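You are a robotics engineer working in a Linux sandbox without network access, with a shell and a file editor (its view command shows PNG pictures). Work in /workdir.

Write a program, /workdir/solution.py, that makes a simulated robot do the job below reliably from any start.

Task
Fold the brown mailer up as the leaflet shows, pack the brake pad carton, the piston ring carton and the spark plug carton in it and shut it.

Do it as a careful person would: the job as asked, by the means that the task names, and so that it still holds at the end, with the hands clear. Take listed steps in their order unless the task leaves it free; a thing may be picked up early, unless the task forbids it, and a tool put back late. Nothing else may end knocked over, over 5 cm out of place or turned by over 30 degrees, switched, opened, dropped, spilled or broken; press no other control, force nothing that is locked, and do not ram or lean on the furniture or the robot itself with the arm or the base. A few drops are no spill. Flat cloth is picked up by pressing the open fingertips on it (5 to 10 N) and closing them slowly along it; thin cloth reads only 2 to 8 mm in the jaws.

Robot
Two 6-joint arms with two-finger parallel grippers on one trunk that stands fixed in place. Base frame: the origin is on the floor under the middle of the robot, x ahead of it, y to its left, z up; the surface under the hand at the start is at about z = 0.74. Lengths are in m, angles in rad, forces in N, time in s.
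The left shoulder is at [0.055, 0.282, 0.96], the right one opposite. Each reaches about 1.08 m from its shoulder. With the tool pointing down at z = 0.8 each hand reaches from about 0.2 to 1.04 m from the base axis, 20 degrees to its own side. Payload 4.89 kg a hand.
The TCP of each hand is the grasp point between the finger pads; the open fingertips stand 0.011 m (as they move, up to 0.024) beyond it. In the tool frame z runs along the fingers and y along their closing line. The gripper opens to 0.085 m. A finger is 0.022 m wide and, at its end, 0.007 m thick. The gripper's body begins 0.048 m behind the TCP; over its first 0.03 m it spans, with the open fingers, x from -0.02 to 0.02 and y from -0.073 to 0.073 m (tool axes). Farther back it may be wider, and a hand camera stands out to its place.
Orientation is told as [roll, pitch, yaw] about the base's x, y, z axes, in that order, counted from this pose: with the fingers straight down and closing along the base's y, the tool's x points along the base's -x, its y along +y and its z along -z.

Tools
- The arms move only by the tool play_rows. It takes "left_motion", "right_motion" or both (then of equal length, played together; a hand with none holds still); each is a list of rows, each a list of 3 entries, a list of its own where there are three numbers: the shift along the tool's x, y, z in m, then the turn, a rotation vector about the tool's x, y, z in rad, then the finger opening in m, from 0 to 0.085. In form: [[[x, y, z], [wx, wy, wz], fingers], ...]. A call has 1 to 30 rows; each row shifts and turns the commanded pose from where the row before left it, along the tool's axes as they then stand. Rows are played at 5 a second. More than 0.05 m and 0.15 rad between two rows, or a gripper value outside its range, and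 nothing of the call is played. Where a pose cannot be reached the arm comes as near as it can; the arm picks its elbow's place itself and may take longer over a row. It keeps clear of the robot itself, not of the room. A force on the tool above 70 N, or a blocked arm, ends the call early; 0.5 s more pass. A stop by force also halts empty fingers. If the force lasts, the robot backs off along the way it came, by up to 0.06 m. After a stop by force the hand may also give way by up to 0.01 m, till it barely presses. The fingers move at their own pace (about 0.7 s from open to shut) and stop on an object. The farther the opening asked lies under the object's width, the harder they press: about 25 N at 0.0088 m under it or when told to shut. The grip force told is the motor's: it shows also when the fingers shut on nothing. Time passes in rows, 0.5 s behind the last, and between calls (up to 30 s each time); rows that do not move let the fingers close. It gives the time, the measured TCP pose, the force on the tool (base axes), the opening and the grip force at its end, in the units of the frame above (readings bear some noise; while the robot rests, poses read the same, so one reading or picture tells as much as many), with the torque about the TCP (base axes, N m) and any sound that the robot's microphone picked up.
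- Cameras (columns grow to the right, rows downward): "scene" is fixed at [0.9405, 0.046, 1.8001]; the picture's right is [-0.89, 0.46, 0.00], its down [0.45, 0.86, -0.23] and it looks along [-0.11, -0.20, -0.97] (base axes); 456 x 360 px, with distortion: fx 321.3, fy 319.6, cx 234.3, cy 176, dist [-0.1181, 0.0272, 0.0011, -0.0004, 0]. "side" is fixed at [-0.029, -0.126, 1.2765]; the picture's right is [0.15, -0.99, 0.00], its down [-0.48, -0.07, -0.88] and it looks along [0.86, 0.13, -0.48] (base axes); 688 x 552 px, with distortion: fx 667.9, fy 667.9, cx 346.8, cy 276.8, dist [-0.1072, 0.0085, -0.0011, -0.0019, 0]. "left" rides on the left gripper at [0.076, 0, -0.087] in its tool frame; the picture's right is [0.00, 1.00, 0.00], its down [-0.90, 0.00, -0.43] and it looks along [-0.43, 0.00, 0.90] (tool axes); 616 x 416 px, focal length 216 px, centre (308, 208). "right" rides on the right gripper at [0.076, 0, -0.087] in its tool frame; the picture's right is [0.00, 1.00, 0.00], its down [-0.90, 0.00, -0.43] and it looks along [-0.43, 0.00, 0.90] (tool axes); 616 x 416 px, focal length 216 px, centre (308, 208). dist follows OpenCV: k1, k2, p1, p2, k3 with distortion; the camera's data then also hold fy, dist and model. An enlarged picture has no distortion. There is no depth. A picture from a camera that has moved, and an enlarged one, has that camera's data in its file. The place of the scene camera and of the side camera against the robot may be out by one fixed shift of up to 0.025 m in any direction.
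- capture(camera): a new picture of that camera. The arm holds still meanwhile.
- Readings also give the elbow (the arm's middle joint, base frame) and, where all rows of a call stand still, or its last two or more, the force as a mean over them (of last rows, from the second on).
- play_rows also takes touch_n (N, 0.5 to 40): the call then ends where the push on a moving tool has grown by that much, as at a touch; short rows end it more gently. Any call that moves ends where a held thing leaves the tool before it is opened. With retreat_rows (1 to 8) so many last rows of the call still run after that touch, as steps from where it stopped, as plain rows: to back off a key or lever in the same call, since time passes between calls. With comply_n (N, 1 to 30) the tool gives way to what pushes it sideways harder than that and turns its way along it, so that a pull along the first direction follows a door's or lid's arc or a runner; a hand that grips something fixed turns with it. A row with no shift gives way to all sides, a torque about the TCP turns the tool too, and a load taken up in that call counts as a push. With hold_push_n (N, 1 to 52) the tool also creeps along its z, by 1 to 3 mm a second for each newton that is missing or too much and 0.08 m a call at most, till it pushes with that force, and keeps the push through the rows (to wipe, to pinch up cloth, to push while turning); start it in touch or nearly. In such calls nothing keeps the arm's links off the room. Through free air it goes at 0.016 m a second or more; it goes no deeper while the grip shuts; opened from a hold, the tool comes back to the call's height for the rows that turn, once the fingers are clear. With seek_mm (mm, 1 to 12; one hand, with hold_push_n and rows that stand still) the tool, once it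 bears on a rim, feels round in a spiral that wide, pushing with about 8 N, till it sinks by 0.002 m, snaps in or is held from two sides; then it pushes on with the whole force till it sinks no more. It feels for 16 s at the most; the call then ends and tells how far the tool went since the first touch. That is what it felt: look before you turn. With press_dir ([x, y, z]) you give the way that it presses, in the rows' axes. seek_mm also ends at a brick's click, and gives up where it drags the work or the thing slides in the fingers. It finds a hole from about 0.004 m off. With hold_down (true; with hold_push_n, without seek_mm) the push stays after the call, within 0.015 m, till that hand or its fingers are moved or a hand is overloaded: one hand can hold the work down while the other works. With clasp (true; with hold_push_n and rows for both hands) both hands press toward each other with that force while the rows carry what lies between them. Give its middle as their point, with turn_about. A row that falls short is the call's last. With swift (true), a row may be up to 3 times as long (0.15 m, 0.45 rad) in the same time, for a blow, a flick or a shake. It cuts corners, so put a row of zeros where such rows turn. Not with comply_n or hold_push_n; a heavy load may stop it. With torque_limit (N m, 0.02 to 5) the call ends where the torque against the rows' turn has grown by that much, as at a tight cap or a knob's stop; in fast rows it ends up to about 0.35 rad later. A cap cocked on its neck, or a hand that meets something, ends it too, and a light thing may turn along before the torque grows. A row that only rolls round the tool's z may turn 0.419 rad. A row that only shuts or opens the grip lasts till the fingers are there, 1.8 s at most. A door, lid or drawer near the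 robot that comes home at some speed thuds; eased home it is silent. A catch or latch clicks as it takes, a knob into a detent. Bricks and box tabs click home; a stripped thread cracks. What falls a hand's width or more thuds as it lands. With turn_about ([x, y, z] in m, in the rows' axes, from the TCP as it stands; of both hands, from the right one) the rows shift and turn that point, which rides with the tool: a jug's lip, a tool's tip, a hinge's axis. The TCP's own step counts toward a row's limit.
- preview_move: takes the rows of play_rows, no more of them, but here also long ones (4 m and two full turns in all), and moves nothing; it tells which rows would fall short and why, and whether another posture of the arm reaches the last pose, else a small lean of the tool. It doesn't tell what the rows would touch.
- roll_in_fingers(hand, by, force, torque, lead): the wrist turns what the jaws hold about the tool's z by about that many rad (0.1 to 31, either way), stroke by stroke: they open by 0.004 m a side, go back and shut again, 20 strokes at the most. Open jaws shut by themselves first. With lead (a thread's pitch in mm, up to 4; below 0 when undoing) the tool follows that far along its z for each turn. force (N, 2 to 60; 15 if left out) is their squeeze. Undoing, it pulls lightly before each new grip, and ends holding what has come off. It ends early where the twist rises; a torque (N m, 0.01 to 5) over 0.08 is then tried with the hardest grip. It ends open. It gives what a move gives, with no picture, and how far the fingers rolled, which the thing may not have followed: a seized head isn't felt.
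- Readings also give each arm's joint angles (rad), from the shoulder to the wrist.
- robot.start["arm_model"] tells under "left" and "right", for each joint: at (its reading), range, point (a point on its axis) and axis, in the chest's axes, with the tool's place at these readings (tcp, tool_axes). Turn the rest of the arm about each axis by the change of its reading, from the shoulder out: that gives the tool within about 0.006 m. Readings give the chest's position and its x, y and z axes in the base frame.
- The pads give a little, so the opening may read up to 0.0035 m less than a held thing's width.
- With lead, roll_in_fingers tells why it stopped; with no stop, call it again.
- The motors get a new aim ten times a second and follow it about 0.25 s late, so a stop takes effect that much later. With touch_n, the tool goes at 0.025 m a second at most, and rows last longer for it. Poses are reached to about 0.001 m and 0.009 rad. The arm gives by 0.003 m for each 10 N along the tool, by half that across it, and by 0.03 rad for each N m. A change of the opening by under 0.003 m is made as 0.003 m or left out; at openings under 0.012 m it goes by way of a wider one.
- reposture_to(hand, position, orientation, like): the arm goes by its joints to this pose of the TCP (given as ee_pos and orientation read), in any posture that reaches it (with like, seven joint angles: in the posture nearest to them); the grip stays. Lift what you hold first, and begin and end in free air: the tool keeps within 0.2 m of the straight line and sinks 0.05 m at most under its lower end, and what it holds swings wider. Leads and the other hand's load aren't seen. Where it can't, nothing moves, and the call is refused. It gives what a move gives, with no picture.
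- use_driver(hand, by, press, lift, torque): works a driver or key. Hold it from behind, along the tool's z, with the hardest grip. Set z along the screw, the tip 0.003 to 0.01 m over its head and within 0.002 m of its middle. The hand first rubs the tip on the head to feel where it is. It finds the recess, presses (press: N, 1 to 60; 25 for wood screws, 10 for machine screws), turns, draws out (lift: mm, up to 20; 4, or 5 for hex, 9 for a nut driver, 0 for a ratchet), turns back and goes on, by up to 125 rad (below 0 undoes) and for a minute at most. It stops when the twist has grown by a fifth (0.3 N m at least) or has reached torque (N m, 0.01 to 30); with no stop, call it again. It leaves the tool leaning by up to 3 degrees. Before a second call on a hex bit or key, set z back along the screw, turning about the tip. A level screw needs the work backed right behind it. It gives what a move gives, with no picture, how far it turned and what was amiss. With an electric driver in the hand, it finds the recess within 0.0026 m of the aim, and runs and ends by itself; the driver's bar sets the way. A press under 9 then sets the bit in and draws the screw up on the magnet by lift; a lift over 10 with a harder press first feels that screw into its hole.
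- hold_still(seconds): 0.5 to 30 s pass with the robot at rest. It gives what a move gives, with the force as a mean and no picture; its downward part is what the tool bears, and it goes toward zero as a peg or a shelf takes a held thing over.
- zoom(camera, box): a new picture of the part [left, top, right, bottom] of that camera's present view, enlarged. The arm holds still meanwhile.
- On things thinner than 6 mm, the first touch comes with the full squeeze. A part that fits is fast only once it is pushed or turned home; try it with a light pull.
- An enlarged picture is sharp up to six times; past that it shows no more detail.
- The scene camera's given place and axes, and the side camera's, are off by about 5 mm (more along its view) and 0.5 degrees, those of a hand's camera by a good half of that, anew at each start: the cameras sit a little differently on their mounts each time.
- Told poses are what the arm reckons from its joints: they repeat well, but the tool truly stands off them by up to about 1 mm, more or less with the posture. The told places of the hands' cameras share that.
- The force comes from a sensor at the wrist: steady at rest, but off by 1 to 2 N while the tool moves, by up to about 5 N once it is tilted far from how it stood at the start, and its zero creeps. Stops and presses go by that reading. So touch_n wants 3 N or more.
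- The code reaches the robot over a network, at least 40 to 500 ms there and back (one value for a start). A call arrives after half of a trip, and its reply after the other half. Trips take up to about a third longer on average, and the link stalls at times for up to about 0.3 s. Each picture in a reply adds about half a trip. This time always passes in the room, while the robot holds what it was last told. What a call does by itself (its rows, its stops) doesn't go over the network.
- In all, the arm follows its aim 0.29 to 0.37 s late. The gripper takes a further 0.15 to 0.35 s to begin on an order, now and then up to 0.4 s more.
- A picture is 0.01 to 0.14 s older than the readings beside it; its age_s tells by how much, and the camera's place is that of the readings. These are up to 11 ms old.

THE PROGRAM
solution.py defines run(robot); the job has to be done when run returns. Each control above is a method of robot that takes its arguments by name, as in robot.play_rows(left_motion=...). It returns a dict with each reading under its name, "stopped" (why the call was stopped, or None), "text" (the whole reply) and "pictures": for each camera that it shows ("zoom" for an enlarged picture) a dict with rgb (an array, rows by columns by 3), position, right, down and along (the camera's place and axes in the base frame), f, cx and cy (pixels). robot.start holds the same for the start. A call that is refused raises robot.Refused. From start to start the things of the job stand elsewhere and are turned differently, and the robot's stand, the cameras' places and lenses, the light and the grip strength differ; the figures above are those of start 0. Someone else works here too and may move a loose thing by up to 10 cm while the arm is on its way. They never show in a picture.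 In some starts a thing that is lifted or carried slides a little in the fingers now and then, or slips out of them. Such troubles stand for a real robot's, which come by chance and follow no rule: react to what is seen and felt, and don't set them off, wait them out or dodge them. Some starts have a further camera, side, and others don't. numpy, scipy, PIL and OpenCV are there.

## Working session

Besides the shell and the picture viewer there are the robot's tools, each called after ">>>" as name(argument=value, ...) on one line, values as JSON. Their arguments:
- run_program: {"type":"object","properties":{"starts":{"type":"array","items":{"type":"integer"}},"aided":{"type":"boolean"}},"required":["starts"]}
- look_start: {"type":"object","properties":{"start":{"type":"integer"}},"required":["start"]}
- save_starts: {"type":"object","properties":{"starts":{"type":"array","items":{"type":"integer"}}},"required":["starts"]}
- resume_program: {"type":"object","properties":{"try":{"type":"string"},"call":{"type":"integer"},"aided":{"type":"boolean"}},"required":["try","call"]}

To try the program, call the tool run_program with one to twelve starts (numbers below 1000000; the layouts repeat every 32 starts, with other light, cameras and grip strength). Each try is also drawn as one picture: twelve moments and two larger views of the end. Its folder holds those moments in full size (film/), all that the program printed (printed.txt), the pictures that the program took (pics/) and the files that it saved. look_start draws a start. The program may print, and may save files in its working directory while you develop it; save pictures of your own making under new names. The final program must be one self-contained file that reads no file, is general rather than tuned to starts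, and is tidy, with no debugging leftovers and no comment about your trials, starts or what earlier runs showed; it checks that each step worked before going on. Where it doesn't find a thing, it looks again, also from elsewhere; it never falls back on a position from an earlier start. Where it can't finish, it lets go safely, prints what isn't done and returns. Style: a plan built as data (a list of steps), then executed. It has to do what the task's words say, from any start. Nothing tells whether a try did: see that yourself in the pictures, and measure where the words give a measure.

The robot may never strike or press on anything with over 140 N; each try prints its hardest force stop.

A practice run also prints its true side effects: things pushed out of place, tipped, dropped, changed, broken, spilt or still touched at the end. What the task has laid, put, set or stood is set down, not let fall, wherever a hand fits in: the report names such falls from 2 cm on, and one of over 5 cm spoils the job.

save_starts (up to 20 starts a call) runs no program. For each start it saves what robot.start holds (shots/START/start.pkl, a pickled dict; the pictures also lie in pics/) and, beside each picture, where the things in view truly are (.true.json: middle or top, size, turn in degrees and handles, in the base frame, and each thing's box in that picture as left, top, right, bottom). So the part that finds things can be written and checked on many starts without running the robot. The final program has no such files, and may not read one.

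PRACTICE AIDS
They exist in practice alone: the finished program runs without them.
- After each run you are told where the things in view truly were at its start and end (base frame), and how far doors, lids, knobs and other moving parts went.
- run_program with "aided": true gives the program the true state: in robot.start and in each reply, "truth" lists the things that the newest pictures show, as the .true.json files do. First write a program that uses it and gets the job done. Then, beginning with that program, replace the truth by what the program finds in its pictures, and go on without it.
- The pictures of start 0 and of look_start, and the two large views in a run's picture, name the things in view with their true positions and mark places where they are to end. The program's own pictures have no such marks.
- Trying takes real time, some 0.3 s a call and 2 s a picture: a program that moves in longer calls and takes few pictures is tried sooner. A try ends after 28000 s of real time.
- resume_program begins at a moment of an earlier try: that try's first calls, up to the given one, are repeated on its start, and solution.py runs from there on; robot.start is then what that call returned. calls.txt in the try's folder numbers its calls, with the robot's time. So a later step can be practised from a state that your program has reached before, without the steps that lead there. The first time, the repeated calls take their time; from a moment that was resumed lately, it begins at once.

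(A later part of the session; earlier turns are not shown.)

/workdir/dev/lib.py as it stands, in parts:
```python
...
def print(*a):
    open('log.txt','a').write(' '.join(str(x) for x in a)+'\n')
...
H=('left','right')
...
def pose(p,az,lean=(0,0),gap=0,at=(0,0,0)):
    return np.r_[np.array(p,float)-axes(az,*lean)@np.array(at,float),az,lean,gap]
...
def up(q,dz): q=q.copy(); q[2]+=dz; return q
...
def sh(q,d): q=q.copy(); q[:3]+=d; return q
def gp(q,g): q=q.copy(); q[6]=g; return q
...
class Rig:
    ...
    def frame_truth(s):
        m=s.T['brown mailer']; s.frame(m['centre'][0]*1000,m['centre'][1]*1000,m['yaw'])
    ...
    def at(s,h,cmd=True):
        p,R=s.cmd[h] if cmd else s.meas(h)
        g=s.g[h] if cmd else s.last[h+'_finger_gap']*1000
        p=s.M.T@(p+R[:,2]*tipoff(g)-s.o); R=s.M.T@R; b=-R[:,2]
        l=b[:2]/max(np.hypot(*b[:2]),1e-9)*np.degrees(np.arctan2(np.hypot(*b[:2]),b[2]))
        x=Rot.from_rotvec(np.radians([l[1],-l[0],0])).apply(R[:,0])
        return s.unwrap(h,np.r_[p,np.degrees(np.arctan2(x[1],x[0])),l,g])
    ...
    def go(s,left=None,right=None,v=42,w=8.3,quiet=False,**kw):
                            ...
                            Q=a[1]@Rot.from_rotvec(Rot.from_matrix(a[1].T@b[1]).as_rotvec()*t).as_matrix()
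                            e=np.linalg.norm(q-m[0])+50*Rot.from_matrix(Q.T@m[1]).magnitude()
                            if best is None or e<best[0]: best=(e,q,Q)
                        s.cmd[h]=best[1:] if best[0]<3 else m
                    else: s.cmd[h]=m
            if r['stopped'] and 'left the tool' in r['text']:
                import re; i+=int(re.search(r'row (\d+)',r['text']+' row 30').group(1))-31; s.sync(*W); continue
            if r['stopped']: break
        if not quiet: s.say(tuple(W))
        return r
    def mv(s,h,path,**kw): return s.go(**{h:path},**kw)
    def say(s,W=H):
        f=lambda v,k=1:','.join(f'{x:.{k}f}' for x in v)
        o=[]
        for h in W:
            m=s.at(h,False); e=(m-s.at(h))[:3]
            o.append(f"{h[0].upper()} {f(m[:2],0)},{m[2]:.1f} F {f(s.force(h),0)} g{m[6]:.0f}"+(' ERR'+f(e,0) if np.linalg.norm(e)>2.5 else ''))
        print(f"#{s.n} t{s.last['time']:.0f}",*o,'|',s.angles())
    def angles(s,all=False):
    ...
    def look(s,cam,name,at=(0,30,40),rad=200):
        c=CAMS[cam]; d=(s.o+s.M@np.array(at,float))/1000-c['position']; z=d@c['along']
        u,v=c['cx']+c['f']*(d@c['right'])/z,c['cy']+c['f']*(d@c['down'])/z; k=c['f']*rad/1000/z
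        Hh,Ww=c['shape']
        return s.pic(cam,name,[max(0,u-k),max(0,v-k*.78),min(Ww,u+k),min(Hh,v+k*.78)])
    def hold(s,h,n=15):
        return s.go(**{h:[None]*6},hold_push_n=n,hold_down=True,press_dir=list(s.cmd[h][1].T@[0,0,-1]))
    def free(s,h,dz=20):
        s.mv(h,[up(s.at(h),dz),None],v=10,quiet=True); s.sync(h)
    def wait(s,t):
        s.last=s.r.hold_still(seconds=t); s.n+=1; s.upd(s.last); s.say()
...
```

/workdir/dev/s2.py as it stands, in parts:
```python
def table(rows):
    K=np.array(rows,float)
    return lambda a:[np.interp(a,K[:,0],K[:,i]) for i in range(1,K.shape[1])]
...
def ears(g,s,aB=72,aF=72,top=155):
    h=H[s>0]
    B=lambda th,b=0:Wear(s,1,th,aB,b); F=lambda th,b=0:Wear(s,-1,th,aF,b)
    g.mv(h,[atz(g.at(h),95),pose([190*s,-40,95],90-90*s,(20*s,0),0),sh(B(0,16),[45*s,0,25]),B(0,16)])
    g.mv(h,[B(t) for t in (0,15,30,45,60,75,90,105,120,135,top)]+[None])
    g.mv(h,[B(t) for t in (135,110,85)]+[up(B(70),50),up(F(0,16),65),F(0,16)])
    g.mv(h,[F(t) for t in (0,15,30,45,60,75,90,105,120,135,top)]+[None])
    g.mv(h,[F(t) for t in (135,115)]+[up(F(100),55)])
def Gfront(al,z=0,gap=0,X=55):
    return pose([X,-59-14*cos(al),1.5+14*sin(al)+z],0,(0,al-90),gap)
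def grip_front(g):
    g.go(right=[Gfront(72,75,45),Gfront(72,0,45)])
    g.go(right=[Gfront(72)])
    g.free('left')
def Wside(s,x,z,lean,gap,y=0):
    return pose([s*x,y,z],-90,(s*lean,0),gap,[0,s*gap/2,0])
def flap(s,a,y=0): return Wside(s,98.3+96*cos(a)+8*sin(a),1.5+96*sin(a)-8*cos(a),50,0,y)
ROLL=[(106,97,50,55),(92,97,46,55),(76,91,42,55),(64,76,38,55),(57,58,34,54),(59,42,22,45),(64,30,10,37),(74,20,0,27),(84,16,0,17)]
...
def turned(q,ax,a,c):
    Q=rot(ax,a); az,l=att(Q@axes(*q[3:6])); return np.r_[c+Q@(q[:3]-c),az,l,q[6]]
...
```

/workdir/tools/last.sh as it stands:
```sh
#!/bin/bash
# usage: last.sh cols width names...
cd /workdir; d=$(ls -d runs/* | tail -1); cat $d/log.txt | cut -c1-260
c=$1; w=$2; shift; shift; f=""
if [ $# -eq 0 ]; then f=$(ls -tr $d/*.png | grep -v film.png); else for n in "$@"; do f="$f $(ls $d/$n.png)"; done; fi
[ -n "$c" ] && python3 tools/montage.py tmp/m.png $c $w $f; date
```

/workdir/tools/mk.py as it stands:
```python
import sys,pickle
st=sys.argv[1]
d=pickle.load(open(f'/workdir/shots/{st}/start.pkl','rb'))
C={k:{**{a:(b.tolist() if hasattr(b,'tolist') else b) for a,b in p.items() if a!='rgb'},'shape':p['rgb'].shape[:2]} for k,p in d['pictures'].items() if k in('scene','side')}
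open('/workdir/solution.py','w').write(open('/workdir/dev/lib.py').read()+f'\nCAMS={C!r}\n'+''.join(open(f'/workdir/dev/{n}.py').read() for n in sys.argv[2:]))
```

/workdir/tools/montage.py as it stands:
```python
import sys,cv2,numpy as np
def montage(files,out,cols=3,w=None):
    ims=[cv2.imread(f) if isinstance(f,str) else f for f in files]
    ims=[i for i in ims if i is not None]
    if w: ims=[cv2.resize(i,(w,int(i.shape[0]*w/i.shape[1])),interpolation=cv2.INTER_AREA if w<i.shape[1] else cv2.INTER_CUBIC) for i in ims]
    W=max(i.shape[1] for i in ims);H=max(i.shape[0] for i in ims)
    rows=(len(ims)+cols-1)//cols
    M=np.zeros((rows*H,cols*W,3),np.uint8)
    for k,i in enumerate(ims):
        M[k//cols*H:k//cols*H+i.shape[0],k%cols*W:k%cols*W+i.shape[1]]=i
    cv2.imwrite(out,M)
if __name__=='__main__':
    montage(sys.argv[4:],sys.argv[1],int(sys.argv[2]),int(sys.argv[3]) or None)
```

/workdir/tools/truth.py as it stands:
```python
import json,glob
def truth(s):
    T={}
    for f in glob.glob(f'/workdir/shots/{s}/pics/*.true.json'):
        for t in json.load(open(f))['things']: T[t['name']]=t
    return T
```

>>> resume_program(try="026_start4", call=55, aided=true)

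```text
start 4: the program ran to its end; ended at 193 s after 18 calls; force stops 0; side effects: mailer right front ear is still touched; mailer right dust is still touched; mailer right back ear is still touched; picture: runs/027_start4/film.png
truly, at the start (base frame, m): brown mailer middle [0.633, -0.188, 0.741], turned -47.0 degrees; brake pad carton middle [0.471, 0.099, 0.751], turned 166.0 degrees; brown mailer inside top [0.636, -0.185, 0.743], turned -47.0 degrees; piston ring carton middle [0.753, 0.129, 0.749], turned 156.0 degrees; spark plug carton middle [0.861, -0.26, 0.752], turned -55.0 degrees; brown mailer left back ear middle [0.611, -0.043, 0.741], turned to 0.0 degrees (shut 90.0, open 0.0); brown mailer left inner wall middle [0.507, -0.054, 0.741], turned to 0.0 degrees (shut 90.0, open 0.0); brown mailer left lid wing middle [0.684, 0.007, 0.741], turned to 0.0 degrees (shut 90.0, open 0.0); brown mailer front wall middle [0.571, -0.247, 0.741], turned to 0.0 degrees (shut 90.0, open 0.0); brown mailer left wall top middle [0.527, -0.076, 0.741], turned to 0.0 degrees (shut 90.0, open 0.0); brown mailer left outer wall middle [0.547, -0.097, 0.741], turned to -0.0 degrees (shut 90.0, open 0.0); brown mailer right front ear middle [0.655, -0.334, 0.741], turned to -0.0 degrees (shut 90.0, open 0.0); brown mailer left front ear middle [0.489, -0.158, 0.741], turned to -0.0 degrees (shut 90.0, open 0.0); brown mailer right outer wall middle [0.719, -0.279, 0.741], turned to -0.0 degrees (shut 90.0, open 0.0); brown mailer right wall top middle [0.74, -0.301, 0.741], turned to 0.0 degrees (shut 90.0, open 0.0); brown mailer lid middle [0.756, -0.072, 0.741], turned to -0.0 degrees (shut 90.0, open 0.0)
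truly, at the end (base frame, m): brown mailer middle [0.584, -0.195, 0.748], turned -46.0 degrees; brake pad carton middle [0.471, 0.099, 0.751], turned 166.0 degrees; brown mailer inside top [0.587, -0.193, 0.749], turned -46.0 degrees; piston ring carton middle [0.753, 0.129, 0.749], turned 156.0 degrees; spark plug carton middle [0.861, -0.26, 0.752], turned -55.0 degrees; brown mailer left outer wall middle [0.516, -0.126, 0.78], turned to 89.8 degrees (shut 90.0, open 0.0); brown mailer left inner wall middle [0.521, -0.132, 0.783], turned to 109.0 degrees (shut 90.0, open 0.0); brown mailer left wall top middle [0.52, -0.13, 0.808], turned to 69.5 degrees (shut 90.0, open 0.0); brown mailer left front ear middle [0.495, -0.151, 0.778], turned to 89.6 degrees (shut 90.0, open 0.0); brown mailer left back ear middle [0.542, -0.106, 0.779], turned to 89.6 degrees (shut 90.0, open 0.0); brown mailer right front ear middle [0.633, -0.294, 0.766], turned to 70.8 degrees (shut 90.0, open 0.0); brown mailer right back ear middle [0.681, -0.246, 0.766], turned to 73.0 degrees (shut 90.0, open 0.0); brown mailer right outer wall middle [0.671, -0.285, 0.741], turned to 3.7 degrees (shut 90.0, open 0.0); brown mailer right wall top middle [0.692, -0.306, 0.742], turned to 0.8 degrees (shut 90.0, open 0.0); brown mailer right lid wing middle [0.708, -0.233, 0.853], turned to -0.6 degrees (shut 90.0, open 0.0); brown mailer right inner wall middle [0.712, -0.327, 0.742], turned to 0.3 degrees (shut 90.0, open 0.0)
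truly, parts that move: brown mailer left back ear turns from 90 (shut) to 0 (open) degrees: 0 at the start, 0 to 90.1 on the way, 89.6 at the end; brown mailer left inner wall turns from 90 (shut) to 0 (open) degrees: 0 at the start, 0 to 109 on the way, 109 at the end; brown mailer left lid wing turns from 90 (shut) to 0 (open) degrees: 0 at the start, 0 to 9 on the way, 8.9 at the end; brown mailer front wall turns from 90 (shut) to 0 (open) degrees: 0 at the start, 0 to 84.5 on the way, 69.9 at the end; brown mailer left wall top turns from 90 (shut) to 0 (open) degrees: 0 at the start, -0.1 to 100 on the way, 69.5 at the end; brown mailer left outer wall turns from 90 (shut) to 0 (open) degrees: -0 at the start, -0 to 90.5 on the way, 89.8 at the end; brown mailer right front ear turns from 90 (shut) to 0 (open) degrees: -0 at the start, -0 to 78.2 on the way, 70.8 at the end; brown mailer left front ear turns from 90 (shut) to 0 (open) degrees: -0 at the start, -0 to 90 on the way, 89.6 at the end
```

```bash
cd /workdir && tools/last.sh 4 330
```

```text
frame 584 -199 -46
#1 t167 L -80,-0,36.4 F -2,-3,7 g48 | LFE=90 RFE=72 LBE=90 RBE=74 LO=90 LT=100 LI=16 LW=9 @(-0,1,1) 0
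#2 t169 L -81,0,32.5 F -3,-2,4 g42 | LI=37 @(1,2,1) 0
#3 t170 L -85,0,35.1 F -1,0,4 g30 | LI=45
#4 t172 L -88,0,34.6 F 3,-0,0 g23 | @(-0,1,1) 0
#5 t174 L -92,0,36.5 F 1,-0,1 g16 | LO=89 LT=98 LI=61 @(-1,2,2) 0
  pic a @(-1,2,2) 0 tilt1
#7 t176 L -93,0,38.9 F 5,0,0 g16 | LT=94 LI=67 @(-2,2,3) 0 tilt1
  pic b 
#9 t178 L -80,1,38.1 F -1,-0,1 g41 | LT=83 LI=38 @(-1,2,2) 0
#10 t180 L -79,0,11.9 F 0,0,1 g41 | RFE=71 LT=89 LI=53 @(-1,2,1) 0
#11 t182 L -86,0,11.5 F -3,0,1 g31 | RBE=73 LI=67 RO=2 @(-2,2,4) 0 tilt1
   >> ['stopped in row 2 (left hand): the held thing left the tool; the commanded pose is now the measured one']
#13 t186 L -89,-0,13.7 F -0,0,-0 g22 | LT=76 LI=89 @(-1,2,6) 0 tilt3
#14 t188 L -93,0,16.2 F -1,-0,0 g15 | LT=71 LI=102 RO=4 @(-2,2,8) 0 tilt4
#15 t190 L -96,0,14.8 F 1,1,-2 g11 | LT=70 LI=109
  pic c 
#17 t193 L -95,-0,15.9 F -0,-0,1 g30 | 
  pic d 
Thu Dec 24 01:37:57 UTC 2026
```

View /workdir/tmp/m.png

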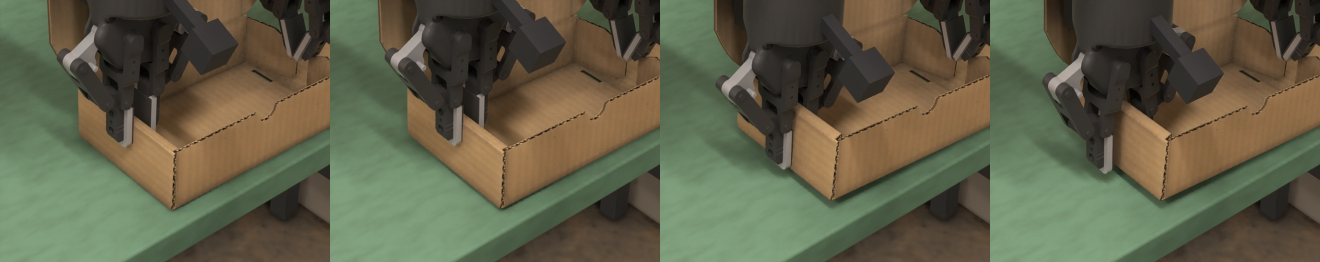

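```bash
cd /workdir
cat >> dev/s2.py <<'E'
def U(s,gap,z,out=100.,y=0): return pose([s*(out-gap/2),y,z],-90,(0,0),gap)
def seat(g,s,n=20):
    h=H[s>0]; P=lambda z,gap=0:pose([s*93,0,z],-90,(0,0),gap)
    g.mv(h,[P(75,30),P(75),None,P(62)])
    r=g.mv(h,[P(48)],touch_n=n,v=4); print({k:v for k,v in r.items() if k not in('truth','text','pictures') and 'left_' not in k and 'right_' not in k})
    g.mv(h,[P(70),None])
def roll(g,s):
    h=H[s>0]
    g.mv(h,[Wside(s,*k) for k in ROLL[:5]]+[None],v=10)
    g.mv(h,[Wside(s,*k) for k in[(59,43,22,45),(62,36,10,39)]]+[None],v=10)
    g.mv(h,[U(s,30,35),None,None,U(s,40,30),U(s,40,12),None],v=10)
    g.mv(h,[U(s,30,12),U(s,22,13),U(s,15,14),None],v=10)
    g.mv(h,[gp(U(s,10,14),0),None])
    g.mv(h,[gp(U(s,10,14),30),None])
E
cat > dev/e9.py <<'E'
def run(robot):
    g=Rig(robot); g.frame_truth(); g.g['right']=26
    g.free('right',50); g.frame_truth()
    seat(g,-1)
    g.look('side','a',(-70,0,50),130); g.frame_truth()
    q=gp(U(-1,10,18),0)
    g.go(left=[gp(up(q,55),35),None,gp(q,35)]); g.go(left=[q]); c=np.array([-100.,0,0])
    g.go(right=[Wside(1,200,110,30,0),Wside(1,245,70,50,0),Wside(1,240,10,50,0)],left=[None,None,turned(q,'y',-8,c)])
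    g.go(right=[Wside(1,194,10,50,0),None],v=15)
    g.go(right=[flap(1,20),flap(1,32),None],left=[None,q,None],v=10)
    g.go(right=[flap(1,a) for a in(45,60,75,88)]+[None],v=15)
    roll(g,1)
    g.look('side','b',(0,0,50),200)
    seat(g,1)
    g.go(left=[gp(q,30)]); g.go(left=[up(gp(q,30),80)],right=[pose([150,0,150],-90)]); g.wait(1)
    g.look('side','c',(0,0,50),200); print(g.angles(True)); print(g.last['text'])
E
python3 tools/mk.py 4 s2 e9;  ATPOSE=1 python3 tools/fake.py 4 554 276 0; tail -1 runs/027_start4/calls.txt
```

```text
calls 25 time 39
73 193.1 s zoom
```

>>> resume_program(try="027_start4", call=73, aided=true)

```text
start 4: the program ran to its end; ended at 242 s after 25 calls; force stops 0; side effects: none; picture: runs/028_start4/film.png
truly, at the start (base frame, m): brown mailer middle [0.633, -0.188, 0.741], turned -47.0 degrees; brake pad carton middle [0.471, 0.099, 0.751], turned 166.0 degrees; brown mailer inside top [0.636, -0.185, 0.743], turned -47.0 degrees; piston ring carton middle [0.753, 0.129, 0.749], turned 156.0 degrees; spark plug carton middle [0.861, -0.26, 0.752], turned -55.0 degrees; brown mailer left back ear middle [0.611, -0.043, 0.741], turned to 0.0 degrees (shut 90.0, open 0.0); brown mailer left inner wall middle [0.507, -0.054, 0.741], turned to 0.0 degrees (shut 90.0, open 0.0); brown mailer left lid wing middle [0.684, 0.007, 0.741], turned to 0.0 degrees (shut 90.0, open 0.0); brown mailer front wall middle [0.571, -0.247, 0.741], turned to 0.0 degrees (shut 90.0, open 0.0); brown mailer left wall top middle [0.527, -0.076, 0.741], turned to 0.0 degrees (shut 90.0, open 0.0); brown mailer left outer wall middle [0.547, -0.097, 0.741], turned to -0.0 degrees (shut 90.0, open 0.0); brown mailer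 right front ear middle [0.655, -0.334, 0.741], turned to -0.0 degrees (shut 90.0, open 0.0); brown mailer left front ear middle [0.489, -0.158, 0.741], turned to -0.0 degrees (shut 90.0, open 0.0); brown mailer right outer wall middle [0.719, -0.279, 0.741], turned to -0.0 degrees (shut 90.0, open 0.0); brown mailer right wall top middle [0.74, -0.301, 0.741], turned to 0.0 degrees (shut 90.0, open 0.0); brown mailer lid middle [0.756, -0.072, 0.741], turned to -0.0 degrees (shut 90.0, open 0.0)
truly, at the end (base frame, m): brown mailer middle [0.582, -0.194, 0.741], turned -46.0 degrees; brake pad carton middle [0.471, 0.099, 0.751], turned 166.0 degrees; brown mailer inside top [0.585, -0.191, 0.743], turned -46.0 degrees; piston ring carton middle [0.753, 0.129, 0.749], turned 156.0 degrees; spark plug carton middle [0.861, -0.26, 0.752], turned -55.0 degrees; brown mailer left wall top middle [0.516, -0.126, 0.796], turned to 69.5 degrees (shut 90.0, open 0.0); brown mailer left lid wing middle [0.559, -0.069, 0.853], turned to 8.8 degrees (shut 90.0, open 0.0); brown mailer left inner wall middle [0.519, -0.128, 0.771], turned to 109.2 degrees (shut 90.0, open 0.0); brown mailer left outer wall middle [0.514, -0.123, 0.768], turned to 89.8 degrees (shut 90.0, open 0.0); brown mailer left back ear middle [0.542, -0.101, 0.77], turned to 89.5 degrees (shut 90.0, open 0.0); brown mailer left front ear middle [0.49, -0.151, 0.77], turned to 89.5 degrees (shut 90.0, open 0.0); brown mailer right lid wing middle [0.709, -0.219, 0.853], turned to -0.6 degrees (shut 90.0, open 0.0); brown mailer lid middle [0.635, -0.143, 0.851], turned to -1.1 degrees (shut 90.0, open 0.0); brown mailer tuck flap middle [0.643, -0.135, 0.93], turned to -0.0 degrees (shut 90.0, open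 0.0); brown mailer back wall middle [0.627, -0.151, 0.768], turned to 83.0 degrees (shut 90.0, open 0.0); brown mailer front wall middle [0.537, -0.237, 0.768], turned to 83.0 degrees (shut 90.0, open 0.0)
truly, parts that move: brown mailer left back ear turns from 90 (shut) to 0 (open) degrees: 0 at the start, 0 to 90 on the way, 89.5 at the end; brown mailer left inner wall turns from 90 (shut) to 0 (open) degrees: 0 at the start, 0 to 110.3 on the way, 109.2 at the end; brown mailer left lid wing turns from 90 (shut) to 0 (open) degrees: 0 at the start, 0 to 8.9 on the way, 8.8 at the end; brown mailer front wall turns from 90 (shut) to 0 (open) degrees: 0 at the start, 0 to 83.1 on the way, 83 at the end; brown mailer left wall top turns from 90 (shut) to 0 (open) degrees: 0 at the start, 0 to 100 on the way, 69.5 at the end; brown mailer left outer wall turns from 90 (shut) to 0 (open) degrees: -0 at the start, -0 to 90.5 on the way, 89.8 at the end; brown mailer right front ear turns from 90 (shut) to 0 (open) degrees: -0 at the start, -0 to 72.4 on the way, 63.2 at the end; brown mailer left front ear turns from 90 (shut) to 0 (open) degrees: -0 at the start, -0 to 90 on the way, 89.5 at the end
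```

```bash
cd /workdir && tools/last.sh 3 400
```

```text
frame 584.0 -196.0 -46.0
frame 583.0 -195.0 -46.0
#2 t198 L -93,0,62.0 F -1,-0,1 g0 | LFE=90 RFE=68 LBE=90 RBE=70 LO=90 LT=70 LI=109 LW=9 @(0,0,1) 0
#3 t199 L -93,-0,56.9 F -5,-0,20 g0 ERR0,-0,9 | 
{'stopped': None, 'time': 199.2, "left joints allow a turn about the tool's z of": [4.363, -1.571], 'chest position': [-0.0002, 0.0001, 0.9599], 'chest axes': [[1.0, 0.0, 0.0004], [0.0, 1.0, -0.0001], [-0.0004, 0.0001, 1.0]]}
#4 t201 L -93,0,69.8 F -0,-0,0 g0 | 
  pic a 
frame 583.0 -195.0 -46.0
#6 t203 L -95,-0,18.3 F -0,-0,1 g35 | 
#7 t205 L -95,0,18.2 F -0,-1,1 g9 | @(-1,1,2) 0
#8 t209 L -97,0,18.6 F -0,0,1 g9 R 240,0,9.4 F -1,-3,3 g0 | F=83 B=83 @(-1,-0,15) 0 tilt8
#9 t211 R 194,1,9.4 F -1,-3,4 g0 | 
#10 t214 L -95,0,18.4 F -1,0,1 g9 R 184,0,45.4 F -1,-3,2 g0 | LT=71 RO=23 RT=9 RI=8 @(0,0,4) 0 tilt2
#11 t216 R 111,0,97.0 F -1,-3,3 g0 | RT=24 RI=-1 @(-1,-0,2) 0
#12 t220 R 85,1,46.8 F 8,-4,11 g56 ERR5,1,4 | RFE=72 RBE=75 RO=6 @(-4,1,1) 0
#13 t222 R 82,-0,33.1 F 0,-1,1 g39 | @(-1,1,2) 1
#14 t225 R 80,0,12.2 F 0,0,0 g40 | RFE=70 RBE=73 @(-1,1,2) 0
#15 t227 R 92,1,13.6 F -0,0,0 g15 | @(-1,-0,2) 0
#16 t229 R 95,1,13.4 F 0,-0,0 g0 | 
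#17 t231 R 95,1,13.8 F 0,-1,0 g30 | RFE=63 RBE=63
  pic b 
#19 t233 R 93,-0,61.5 F 0,-1,0 g0 | @(-1,-1,2) 0
#20 t235 R 93,0,47.6 F -0,-0,1 g0 | 
{'stopped': None, 'time': 235.1, "right joints allow a turn about the tool's z of": [3.665, -2.269], 'chest position': [0.0001, -0.0, 0.9599], 'chest axes': [[1.0, 0.0, 0.0], [0.0, 1.0, 0.0], [0.0, 0.0, 1.0]]}
#21 t236 R 93,-0,69.6 F 1,0,0 g0 | 
#22 t238 L -95,0,17.8 F 0,-0,1 g30 | LT=70 @(-1,-0,1) 0
#23 t240 L -95,0,98.5 F 0,-0,0 g30 R 150,-1,149.7 F -0,-0,-0 g0 | 
#24 t242 L -95,0,98.3 F 0,-0,1 g30 R 150,-0,149.5 F 0,-0,-1 g0 | 
  pic c 
F=83 B=83 Lid=-1 LFE=90 LBE=90 LO=90 LT=70 LI=109 LW=9
time: 241.8
left_ee_pos: [0.517, -0.1263, 0.8612]
left_orientation: [0.0, 0.0, 0.769]
left_contact_force: [-0.2, -0.5, 0.8]
left_mean force: [-0.2, -0.33, 0.65]
left_ft_torque: [0.06, -0.04, 0.01]
left_finger_gap: 0.03
left_finger_force: 0.1
left_joint angles: [0.686, 0.654, 0.0, 1.433, 2.089, 1.571, 1.454]
left_elbow: [0.256, 0.251, 1.2969]
right_ee_pos: [0.687, -0.3035, 0.9138]
right_orientation: [0.004, -0.003, 0.768]
right_contact_force: [-0.2, -0.3, -0.7]
right_mean force: [-0.25, -0.2, -0.66]
right_ft_torque: [0.0, -0.01, 0.02]
right_finger_gap: 0.0
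right_finger_force: 27.1
right_joint angles: [-0.03, 0.438, 0.0, 1.635, 2.073, 1.566, -0.798]
right_elbow: [0.24, -0.4181, 1.345]
chest position: [0.0001, -0.0, 0.9599]
chest axes: [[1.0, 0.0, 0.0], [0.0, 1.0, 0.0], [0.0, 0.0, 1.0]]
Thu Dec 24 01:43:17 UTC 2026
```

View /workdir/tmp/m.png

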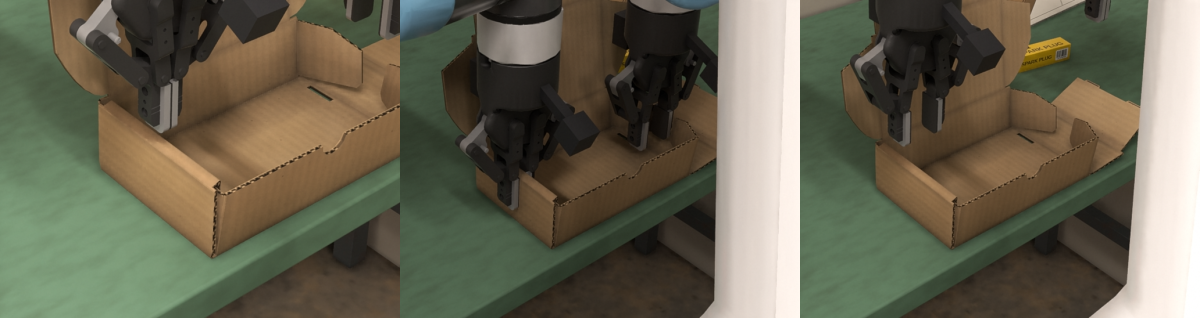

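```bash
cd /workdir
cat >> dev/s2.py <<'E'
def ear_press(g):
    P=lambda x,z,gap:pose([x,0,z],0,(0,0),gap)
    g.go(right=[P(99,85,85),P(99,62,85)])
    T=table([[26,93,34],[42,95,40],[62,98,45.5],[85,99,54]])
    g.go(right=[P(99,54,85),None]+[P(*T(k),k) for k in range(81,25,-4)]+[None],v=5)
    g.hold('right',12)
def roll(g,s):
    h=H[s>0]
    g.mv(h,[Wside(s,*k) for k in ROLL[:5]]+[None],v=10)
    g.mv(h,[Wside(s,*k) for k in[(59,43,22,45),(62,36,10,39)]]+[None],v=10)
    g.mv(h,[U(s,30,35),None,None,U(s,40,30),U(s,40,13),None],v=10)
    g.mv(h,[U(s,30,13),U(s,22,14),U(s,15,16),None],v=10)
    g.mv(h,[gp(U(s,10,16),0),None])
    g.mv(h,[gp(U(s,10,2),0),None],v=3)
    g.mv(h,[gp(U(s,10,9),25),None])
E
cat > dev/e9.py <<'E'
def run(robot):
    g=Rig(robot); g.frame_truth(); g.g['left']=70
    ears(g,1,66,70,172); g.frame_truth(); grip_front(g); g.frame_truth(); ears(g,-1,63,72,172)
    q=Gfront(72); c=np.array([98.3,0,0])
    g.go(left=[Wside(-1,245,70,50,0),Wside(-1,240,10,50,0)],right=[None,turned(q,'y',8,c)])
    g.go(left=[Wside(-1,194,10,50,0),None],v=15)
    g.go(left=[flap(-1,20),flap(-1,32),None],right=[None,q,None],v=10)
    g.go(left=[flap(-1,a) for a in(45,60,75,92)]+[None],right=[Gfront(85)],v=15)
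    g.go(left=[flap(-1,a) for a in(75,60,45,30,22)],right=[None]*4+[q],v=25)
    g.go(right=[gp(q,40)])
    g.go(right=[Gfront(72,70,40)]); g.frame_truth()
    ear_press(g)
    g.go(left=[flap(-1,a) for a in (28,40,52,64,76,88)]+[None],v=20)
    roll(g,-1)
    g.look('side','a',(0,0,50),200)
    q=gp(U(-1,10,16),0); g.go(left=[gp(q,25)]); g.go(left=[q]); c=np.array([-100.,0,0])
    g.free('right',50)
    g.go(right=[Wside(1,200,110,30,0),Wside(1,245,70,50,0),Wside(1,240,10,50,0)],left=[None,None,turned(q,'y',-8,c)])
    g.go(right=[Wside(1,194,10,50,0),None],v=15)
    g.go(right=[flap(1,20),flap(1,32),None],left=[None,q,None],v=10)
    g.go(right=[flap(1,a) for a in(45,60,75,88)]+[None],v=15)
    roll(g,1)
    g.look('side','b',(0,0,50),200)
    g.go(left=[gp(q,30)]); g.go(left=[up(gp(q,30),80)],right=[up(g.at('right'),80)]); g.go(left=pose([-200,0,150],-90),right=pose([200,0,150],-90)); g.wait(1)
    g.look('side','c',(0,0,50),200); print(g.angles(True))
E
python3 tools/mk.py 4 s2 e9;  ATPOSE=1 python3 tools/fake.py 4 554 276 0
```

```text
#12 t35 ears:191 reach 202 q7 4 hands 25 V 434 table 33
calls 52 time 108
```

>>> resume_program(try="024_start4", call=19, aided=true)

```text
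start 4: the program ran to its end; ended at 206 s after 52 calls; force stops 1, the hardest at 70 N; side effects: none; picture: runs/029_start4/film.png
truly, at the start (base frame, m): brown mailer middle [0.633, -0.188, 0.741], turned -47.0 degrees; brake pad carton middle [0.471, 0.099, 0.751], turned 166.0 degrees; brown mailer inside top [0.636, -0.185, 0.743], turned -47.0 degrees; piston ring carton middle [0.753, 0.129, 0.749], turned 156.0 degrees; spark plug carton middle [0.861, -0.26, 0.752], turned -55.0 degrees; brown mailer left back ear middle [0.611, -0.043, 0.741], turned to 0.0 degrees (shut 90.0, open 0.0); brown mailer left inner wall middle [0.507, -0.054, 0.741], turned to 0.0 degrees (shut 90.0, open 0.0); brown mailer left lid wing middle [0.684, 0.007, 0.741], turned to 0.0 degrees (shut 90.0, open 0.0); brown mailer front wall middle [0.571, -0.247, 0.741], turned to 0.0 degrees (shut 90.0, open 0.0); brown mailer left wall top middle [0.527, -0.076, 0.741], turned to 0.0 degrees (shut 90.0, open 0.0); brown mailer left outer wall middle [0.547, -0.097, 0.741], turned to -0.0 degrees (shut 90.0, open 0.0); brown mailer right front ear middle [0.655, -0.334, 0.741], turned to -0.0 degrees (shut 90.0, open 0.0); brown mailer left front ear middle [0.489, -0.158, 0.741], turned to -0.0 degrees (shut 90.0, open 0.0); brown mailer right outer wall middle [0.719, -0.279, 0.741], turned to -0.0 degrees (shut 90.0, open 0.0); brown mailer right wall top middle [0.74, -0.301, 0.741], turned to 0.0 degrees (shut 90.0, open 0.0); brown mailer lid middle [0.756, -0.072, 0.741], turned to -0.0 degrees (shut 90.0, open 0.0)
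truly, at the end (base frame, m): brown mailer middle [0.623, -0.281, 0.741], turned -37.0 degrees; brake pad carton middle [0.471, 0.099, 0.751], turned 166.0 degrees; brown mailer inside top [0.626, -0.278, 0.743], turned -37.0 degrees; piston ring carton middle [0.753, 0.129, 0.749], turned 156.0 degrees; spark plug carton middle [0.861, -0.26, 0.752], turned -55.0 degrees; brown mailer left lid wing middle [0.601, -0.135, 0.845], turned to 8.8 degrees (shut 90.0, open 0.0); brown mailer left back ear middle [0.568, -0.154, 0.765], turned to 1.2 degrees (shut 90.0, open 0.0); brown mailer left inner wall middle [0.476, -0.17, 0.742], turned to 0.1 degrees (shut 90.0, open 0.0); brown mailer left front ear middle [0.484, -0.265, 0.764], turned to -0.1 degrees (shut 90.0, open 0.0); brown mailer left wall top middle [0.5, -0.188, 0.742], turned to -0.1 degrees (shut 90.0, open 0.0); brown mailer left outer wall middle [0.523, -0.206, 0.742], turned to 0.0 degrees (shut 90.0, open 0.0); brown mailer right lid wing middle [0.772, -0.261, 0.843], turned to -0.7 degrees (shut 90.0, open 0.0); brown mailer lid middle [0.686, -0.198, 0.842], turned to -1.3 degrees (shut 90.0, open 0.0); brown mailer tuck flap middle [0.707, -0.17, 0.915], turned to -0.0 degrees (shut 90.0, open 0.0); brown mailer right front ear middle [0.672, -0.377, 0.776], turned to 86.2 degrees (shut 90.0, open 0.0); brown mailer right back ear middle [0.728, -0.303, 0.775], turned to 86.6 degrees (shut 90.0, open 0.0)
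truly, parts that move: brown mailer left back ear turns from 90 (shut) to 0 (open) degrees: 0 at the start, -3.4 to 1.3 on the way, 1.2 at the end; brown mailer left inner wall turns from 90 (shut) to 0 (open) degrees: 0 at the start, 0 to 0.1 on the way, 0.1 at the end; brown mailer left lid wing turns from 90 (shut) to 0 (open) degrees: 0 at the start, 0 to 20.4 on the way, 8.8 at the end; brown mailer front wall turns from 90 (shut) to 0 (open) degrees: 0 at the start, -2.8 to 133.9 on the way, 63 at the end; brown mailer left wall top turns from 90 (shut) to 0 (open) degrees: 0 at the start, -0.1 to 0 on the way, -0.1 at the end; brown mailer left outer wall turns from 90 (shut) to 0 (open) degrees: -0 at the start, -0 to 0.5 on the way, 0 at the end; brown mailer right front ear turns from 90 (shut) to 0 (open) degrees: -0 at the start, -0 to 165.3 on the way, 86.2 at the end; brown mailer left front ear turns from 90 (shut) to 0 (open) degrees: -0 at the start, -0.1 to -0 on the way, -0.1 at the end
```

```bash
cd /workdir && tools/last.sh 3 400
```

```text
frame 586.0 -200.0 -46.0
#1 t57 R 135,95,12.0 F -0,-0,1 g0 | F=70 B=65 @(0,0,1) 0
#2 t61 R 58,53,30.1 F 0,-2,2 g0 | B=59 RBE=160
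#3 t64 R 135,-93,13.0 F -0,-1,1 g0 | 
#4 t68 R 58,-50,29.0 F 1,-0,2 g0 | F=61 RFE=165 RBE=87
#5 t70 R 101,-29,92.6 F 0,-1,0 g0 | RFE=86
frame 586.0 -200.0 -46.0
   >> ['stopped in row 4 (right hand): the force on the tool passed its limit at 70 N (the readings are from after the stop); the commanded pose is ']
#6 t72 R 56,-64,52.7 F -0,-3,3 g46 | F=52 @(1,1,1) 0
#7 t73 R 57,-64,14.8 F 1,-1,3 g0 | F=31 @(-0,4,1) 2
frame 589.0 -197.0 -45.0
#9 t80 L -135,94,9.8 F -1,-0,2 g0 | F=33 LW=9 @(0,-1,2) 0
#10 t83 L -57,54,31.3 F 0,0,1 g0 | F=48 B=61 @(83,-35,1) 8
#11 t86 L -135,-94,15.9 F -0,-0,1 g0 | 
#12 t90 L -57,-51,30.2 F 0,1,1 g0 | 
#13 t92 L -100,-28,91.9 F -0,0,1 g0 | 
#14 t96 L -241,-0,10.0 F -1,1,3 g0 R 59,-64,19.8 F -0,-2,1 g0 | 
#15 t98 L -194,-0,9.9 F -1,1,2 g0 | 
#16 t100 L -184,-0,45.7 F -1,0,2 g0 R 57,-64,14.1 F 1,-2,1 g0 | 
#17 t104 L -103,-1,97.7 F -1,1,2 g0 R 56,-61,15.1 F 0,-0,0 g0 | 
#18 t107 L -190,-1,30.0 F -1,0,3 g0 R 56,-64,15.1 F 1,-2,1 g0 | 
#19 t108 R 56,-64,14.8 F 0,-2,2 g40 | 
#20 t110 R 57,-64,84.3 F 0,-1,-0 g40 | 
frame 623.0 -281.0 -37.0
#21 t112 R 100,-0,62.5 F 0,0,4 g85 | @(0,0,1) 0
#22 t145 R 95,-0,38.3 F 2,-1,7 g31 ERR1,-0,3 | F=89 B=89 Lid=-3 RFE=91 RBE=91
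#23 t147 R 95,-0,36.8 F 2,-1,10 g31 | F=90 B=90 Lid=-6
#24 t152 L -110,-0,97.8 F -1,1,3 g0 | 
#25 t155 L -80,-1,44.3 F -1,1,2 g56 | 
#26 t157 L -82,-1,32.8 F -0,-0,1 g39 | 
#27 t160 L -81,-1,14.0 F 0,-1,1 g40 | F=92 @(0,0,2) 0
#28 t161 L -93,-1,16.4 F 0,-1,1 g15 | 
#29 t164 L -95,-1,16.1 F -0,-0,0 g0 | 
#30 t166 L -95,-1,2.5 F -0,-1,1 g0 | @(0,0,1) 0
#31 t167 L -96,0,10.0 F -0,-0,1 g25 | @(0,0,2) 0
  pic a 
#33 t169 L -95,-1,16.1 F -0,-0,0 g25 | 
#34 t171 L -96,-0,16.7 F -0,-0,0 g0 | 
   >> ['right hand out of reach, approached as far as the arm can: row 14 (row 14: joint 3 at its end (1 is at the shoulder); short by 0.005 m and 0']
#36 t177 L -96,-1,16.6 F -0,0,1 g0 R 227,1,85.7 F -2,-2,3 g0 ERR-13,1,76 | F=63 B=66 Lid=-1 @(0,0,1) 0
#37 t179 R 181,0,79.2 F -2,-2,3 g0 ERR-13,0,69 | 
#38 t181 L -93,-1,15.3 F -1,-0,0 g0 R 166,1,113.1 F -2,-2,2 g0 ERR-18,1,68 | 
#39 t184 R 86,-0,153.7 F -2,-2,3 g0 ERR-24,-0,57 | RFE=86 RBE=87
#40 t187 R 63,0,97.0 F -1,-1,2 g56 ERR-16,0,54 | 
#41 t189 R 66,0,86.2 F 1,0,0 g39 ERR-15,0,54 | 
   >> ['right hand out of reach, approached as far as the arm can: row 1 (row 1: the arm would meet the other arm; short by 0.001 m and 0.07 rad)']
#42 t191 R 66,1,86.2 F 1,-1,0 g30 ERR-14,1,73 | 
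#43 t193 R 79,1,89.5 F 0,-0,0 g15 ERR-13,1,74 | 
#44 t195 R 82,0,89.3 F 0,-0,0 g0 ERR-13,0,73 | 
#45 t197 R 82,0,75.2 F 0,-1,1 g0 ERR-13,0,73 | 
#46 t198 R 82,0,82.8 F 0,-0,0 g25 ERR-13,0,74 | 
  pic b 
#48 t201 L -93,-1,16.0 F -0,-0,-0 g30 ERR2,-1,0 | 
#49 t202 L -82,-1,93.9 F -1,0,-0 g30 ERR13,-1,-2 R 83,0,162.8 F 1,-1,-1 g25 ERR-12,0,74 | 
#50 t204 L -178,-1,163.0 F -1,0,0 g0 ERR22,-1,13 R 188,1,222.0 F 0,-0,0 g0 ERR-12,1,72 | 
#51 t206 L -178,-1,162.5 F -0,-0,0 g0 ERR22,-1,13 R 188,1,222.2 F -0,-0,0 g0 ERR-12,1,72 | 
  pic c 
Lid=-1 RFE=86 LBE=1 RBE=87 LW=9
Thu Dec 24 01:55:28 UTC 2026
```

View /workdir/tmp/m.png

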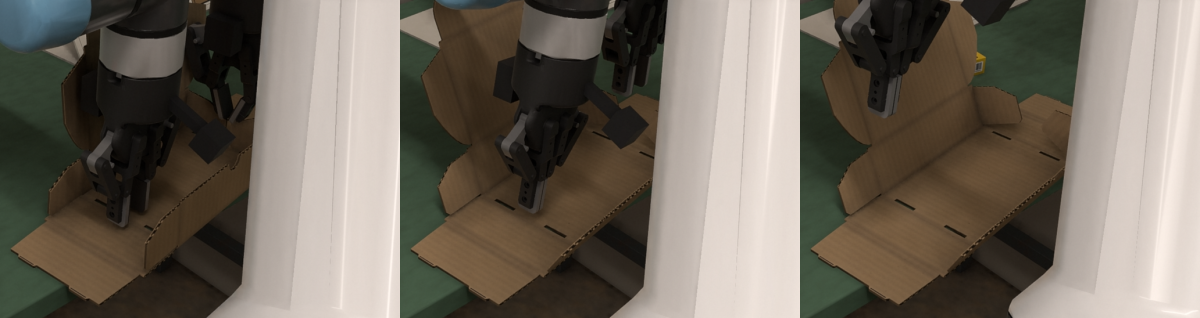

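```bash
cd /workdir && python3 -c "
import pickle,numpy as np
d=pickle.load(open('shots/4/start.pkl','rb'))
m=d['arm_model']['right']; print(m)
print([k for k in d if k!='pictures'])
print([ (pickle.load(open(f'shots/{s}/start.pkl','rb'))['chest position']) for s in (0,5,9)])
"
```

```text
{'at': [-0.06894, -0.04346, 0.0, 1.79717, 1.75353, 1.57027, -0.06964], 'range': [[-2.96706, 2.96706], [-1.65806, 1.95477], [0.0, 0.0], [0.03491, 2.86234], [-1.15192, 4.76475], [-2.96706, 2.96706], [-3.05433, 3.05433]], 'point': [[0.06, -0.42, 0.0], [0.0695, -0.2823, 0.0], [0.0695, -0.2823, 0.0], [0.042, -0.4117, 0.4246], [0.4266, -0.4383, 0.3533], [0.4353, -0.3116, 0.3533], [0.5351, -0.3184, 0.2533]], 'axis': [[0.0, 0.0, 1.0], [0.0689, 0.9976, 0.0], [0.0, 0.0, 0.0], [0.0689, 0.9976, 0.0], [-0.0689, -0.9976, 0.0], [-0.9976, 0.0689, 0.0001], [0.0, 0.0006, -1.0]], 'slides': [False, False, False, False, False, False, False], 'tcp': [0.5351, -0.3183, 0.1113], 'tool_axes': [[-1.0, -0.0007, 0.0], [-0.0007, 1.0, 0.0006], [0.0, 0.0006, -1.0]]}
['stopped', 'text', 'time', 'left_ee_pos', 'left_orientation', 'left_contact_force', 'left_ft_torque', 'left_finger_gap', 'left_finger_force', 'left_joint angles', 'left_elbow', 'right_ee_pos', 'right_orientation', 'right_contact_force', 'right_ft_torque', 'right_finger_gap', 'right_finger_force', 'right_joint angles', 'right_elbow', 'chest position', 'chest axes', 'arm_model']
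[[-0.0, -0.0001, 0.96], [-0.0001, -0.0002, 0.9599], [0.0002, -0.0001, 0.9599]]
```

```bash
cd /workdir && python3 - <<'E'
s=open('dev/lib.py').read()
s=s.replace("        if not quiet: s.say(tuple(W))\n","        if not quiet or r['stopped']: s.say(tuple(W))\n        if r['stopped'] and 'touch_n' not in kw and 'left the tool' not in r['text'] or 'out of reach' in r['text']: s.look('side','fail',(0,0,50),250); raise RuntimeError('stop')\n")
open('dev/lib.py','w').write(s)
s=open('dev/s2.py').read()
s=s.replace("g.go(right=[Gfront(72,75,45),Gfront(72,0,45)])","g.go(right=[sh(Gfront(72,70,50),[0,-28,0]),sh(Gfront(72,0,50),[0,-3,0])])")
s=s.replace("g.go(right=[Gfront(72)])\n","g.go(right=[Gfront(72),None,None,None]); assert g.last['right_finger_gap']>.001 or 'Fake' in str(g.r)\n")
s=s.replace("for k in range(81,25,-4)]+[None],v=5)","for k in (74,62,52,42,32)]+[None],v=12)")
open('dev/s2.py','w').write(s)
s=open('dev/e9.py').read()
s=s.replace("ears(g,1,66,70,172); g.frame_truth(); ","").replace("Gfront(72,70,40)","sh(Gfront(72,70,40),[0,-25,0])")
open('dev/e9.py','w').write(s)
E
python3 tools/mk.py 4 s2 e9;  ATPOSE=1 python3 tools/fake.py 4 554 276 0
```

```text
#7 t21 ears:192 reach 202 q7 4 hands 25 V 434 table 33
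calls 47 time 92
```

>>> resume_program(try="029_start4", call=24, aided=true)

```text
start 4: the program crashed; ended at 183 s after 47 calls; force stops 1, the hardest at 78 N; side effects: mailer right inner is still touched; mailer left side is still touched; mailer left inner is still touched; picture: runs/030_start4/film.png
truly, at the start (base frame, m): brown mailer middle [0.633, -0.188, 0.741], turned -47.0 degrees; brake pad carton middle [0.471, 0.099, 0.751], turned 166.0 degrees; brown mailer inside top [0.636, -0.185, 0.743], turned -47.0 degrees; piston ring carton middle [0.753, 0.129, 0.749], turned 156.0 degrees; spark plug carton middle [0.861, -0.26, 0.752], turned -55.0 degrees; brown mailer left back ear middle [0.611, -0.043, 0.741], turned to 0.0 degrees (shut 90.0, open 0.0); brown mailer left inner wall middle [0.507, -0.054, 0.741], turned to 0.0 degrees (shut 90.0, open 0.0); brown mailer left lid wing middle [0.684, 0.007, 0.741], turned to 0.0 degrees (shut 90.0, open 0.0); brown mailer front wall middle [0.571, -0.247, 0.741], turned to 0.0 degrees (shut 90.0, open 0.0); brown mailer left wall top middle [0.527, -0.076, 0.741], turned to 0.0 degrees (shut 90.0, open 0.0); brown mailer left outer wall middle [0.547, -0.097, 0.741], turned to -0.0 degrees (shut 90.0, open 0.0); brown mailer right front ear middle [0.655, -0.334, 0.741], turned to -0.0 degrees (shut 90.0, open 0.0); brown mailer left front ear middle [0.489, -0.158, 0.741], turned to -0.0 degrees (shut 90.0, open 0.0); brown mailer right outer wall middle [0.719, -0.279, 0.741], turned to -0.0 degrees (shut 90.0, open 0.0); brown mailer right wall top middle [0.74, -0.301, 0.741], turned to 0.0 degrees (shut 90.0, open 0.0); brown mailer lid middle [0.756, -0.072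, 0.741], turned to -0.0 degrees (shut 90.0, open 0.0)
truly, at the end (base frame, m): brown mailer middle [0.571, -0.198, 0.834], turned -46.0 degrees; brake pad carton middle [0.471, 0.099, 0.751], turned 166.0 degrees; brown mailer inside top [0.574, -0.195, 0.832], turned -46.0 degrees; piston ring carton middle [0.753, 0.129, 0.749], turned 156.0 degrees; spark plug carton middle [0.861, -0.26, 0.752], turned -55.0 degrees; brown mailer left front ear middle [0.503, -0.135, 0.884], turned to 89.6 degrees (shut 90.0, open 0.0); brown mailer left inner wall middle [0.523, -0.118, 0.859], turned to 112.1 degrees (shut 90.0, open 0.0); brown mailer left outer wall middle [0.517, -0.115, 0.857], turned to 89.9 degrees (shut 90.0, open 0.0); brown mailer right outer wall middle [0.654, -0.256, 0.848], turned to 89.6 degrees (shut 90.0, open 0.0); brown mailer right front ear middle [0.635, -0.271, 0.875], turned to 89.5 degrees (shut 90.0, open 0.0); brown mailer right inner wall middle [0.65, -0.25, 0.85], turned to 101.8 degrees (shut 90.0, open 0.0); brown mailer left wall top middle [0.534, -0.104, 0.876], turned to 67.9 degrees (shut 90.0, open 0.0); brown mailer right wall top middle [0.666, -0.24, 0.867], turned to 78.2 degrees (shut 90.0, open 0.0); brown mailer left back ear middle [0.537, -0.098, 0.832], turned to 89.6 degrees (shut 90.0, open 0.0); brown mailer right back ear middle [0.67, -0.234, 0.823], turned to 89.5 degrees (shut 90.0, open 0.0); brown mailer front wall middle [0.555, -0.217, 0.897], turned to 83.3 degrees (shut 90.0, open 0.0)
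truly, parts that move: brown mailer left back ear turns from 90 (shut) to 0 (open) degrees: 0 at the start, -1 to 159.1 on the way, 89.6 at the end; brown mailer left inner wall turns from 90 (shut) to 0 (open) degrees: 0 at the start, 0 to 112.1 on the way, 112.1 at the end; brown mailer left lid wing turns from 90 (shut) to 0 (open) degrees: 0 at the start, 0 to 9.1 on the way, 8.9 at the end; brown mailer front wall turns from 90 (shut) to 0 (open) degrees: 0 at the start, 0 to 92.3 on the way, 83.3 at the end; brown mailer left wall top turns from 90 (shut) to 0 (open) degrees: 0 at the start, -0.1 to 85 on the way, 67.9 at the end; brown mailer left outer wall turns from 90 (shut) to 0 (open) degrees: -0 at the start, -0 to 90.4 on the way, 89.9 at the end; brown mailer right front ear turns from 90 (shut) to 0 (open) degrees: -0 at the start, -0 to 165.3 on the way, 89.5 at the end; brown mailer left front ear turns from 90 (shut) to 0 (open) degrees: -0 at the start, -0.1 to 172 on the way, 89.6 at the end
Traceback (most recent call last):
  File "solution.py", line 275, in run
    g.go(left=[gp(q,30)]); g.go(left=[up(gp(q,30),80)],right=[up(g.at('right'),80)]); g.go(left=pose([-200,0,150],-90),right=pose([200,0,150],-90)); g.wait(1)
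                                                                                      ~~~~^^^^^^^^^^^^^^^^^^^^^^^^^^^^^^^^^^^^^^^^^^^^^^^^^^^^^^^^^
  File "solution.py", line 114, in go
    if r['stopped'] and 'touch_n' not in kw and 'left the tool' not in r['text'] or 'out of reach' in r['text']: s.look('side','fail',(0,0,50),250); raise RuntimeError('stop')
                                                                                                                                                     ^^^^^^^^^^^^^^^^^^^^^^^^^^
RuntimeError: stop
```

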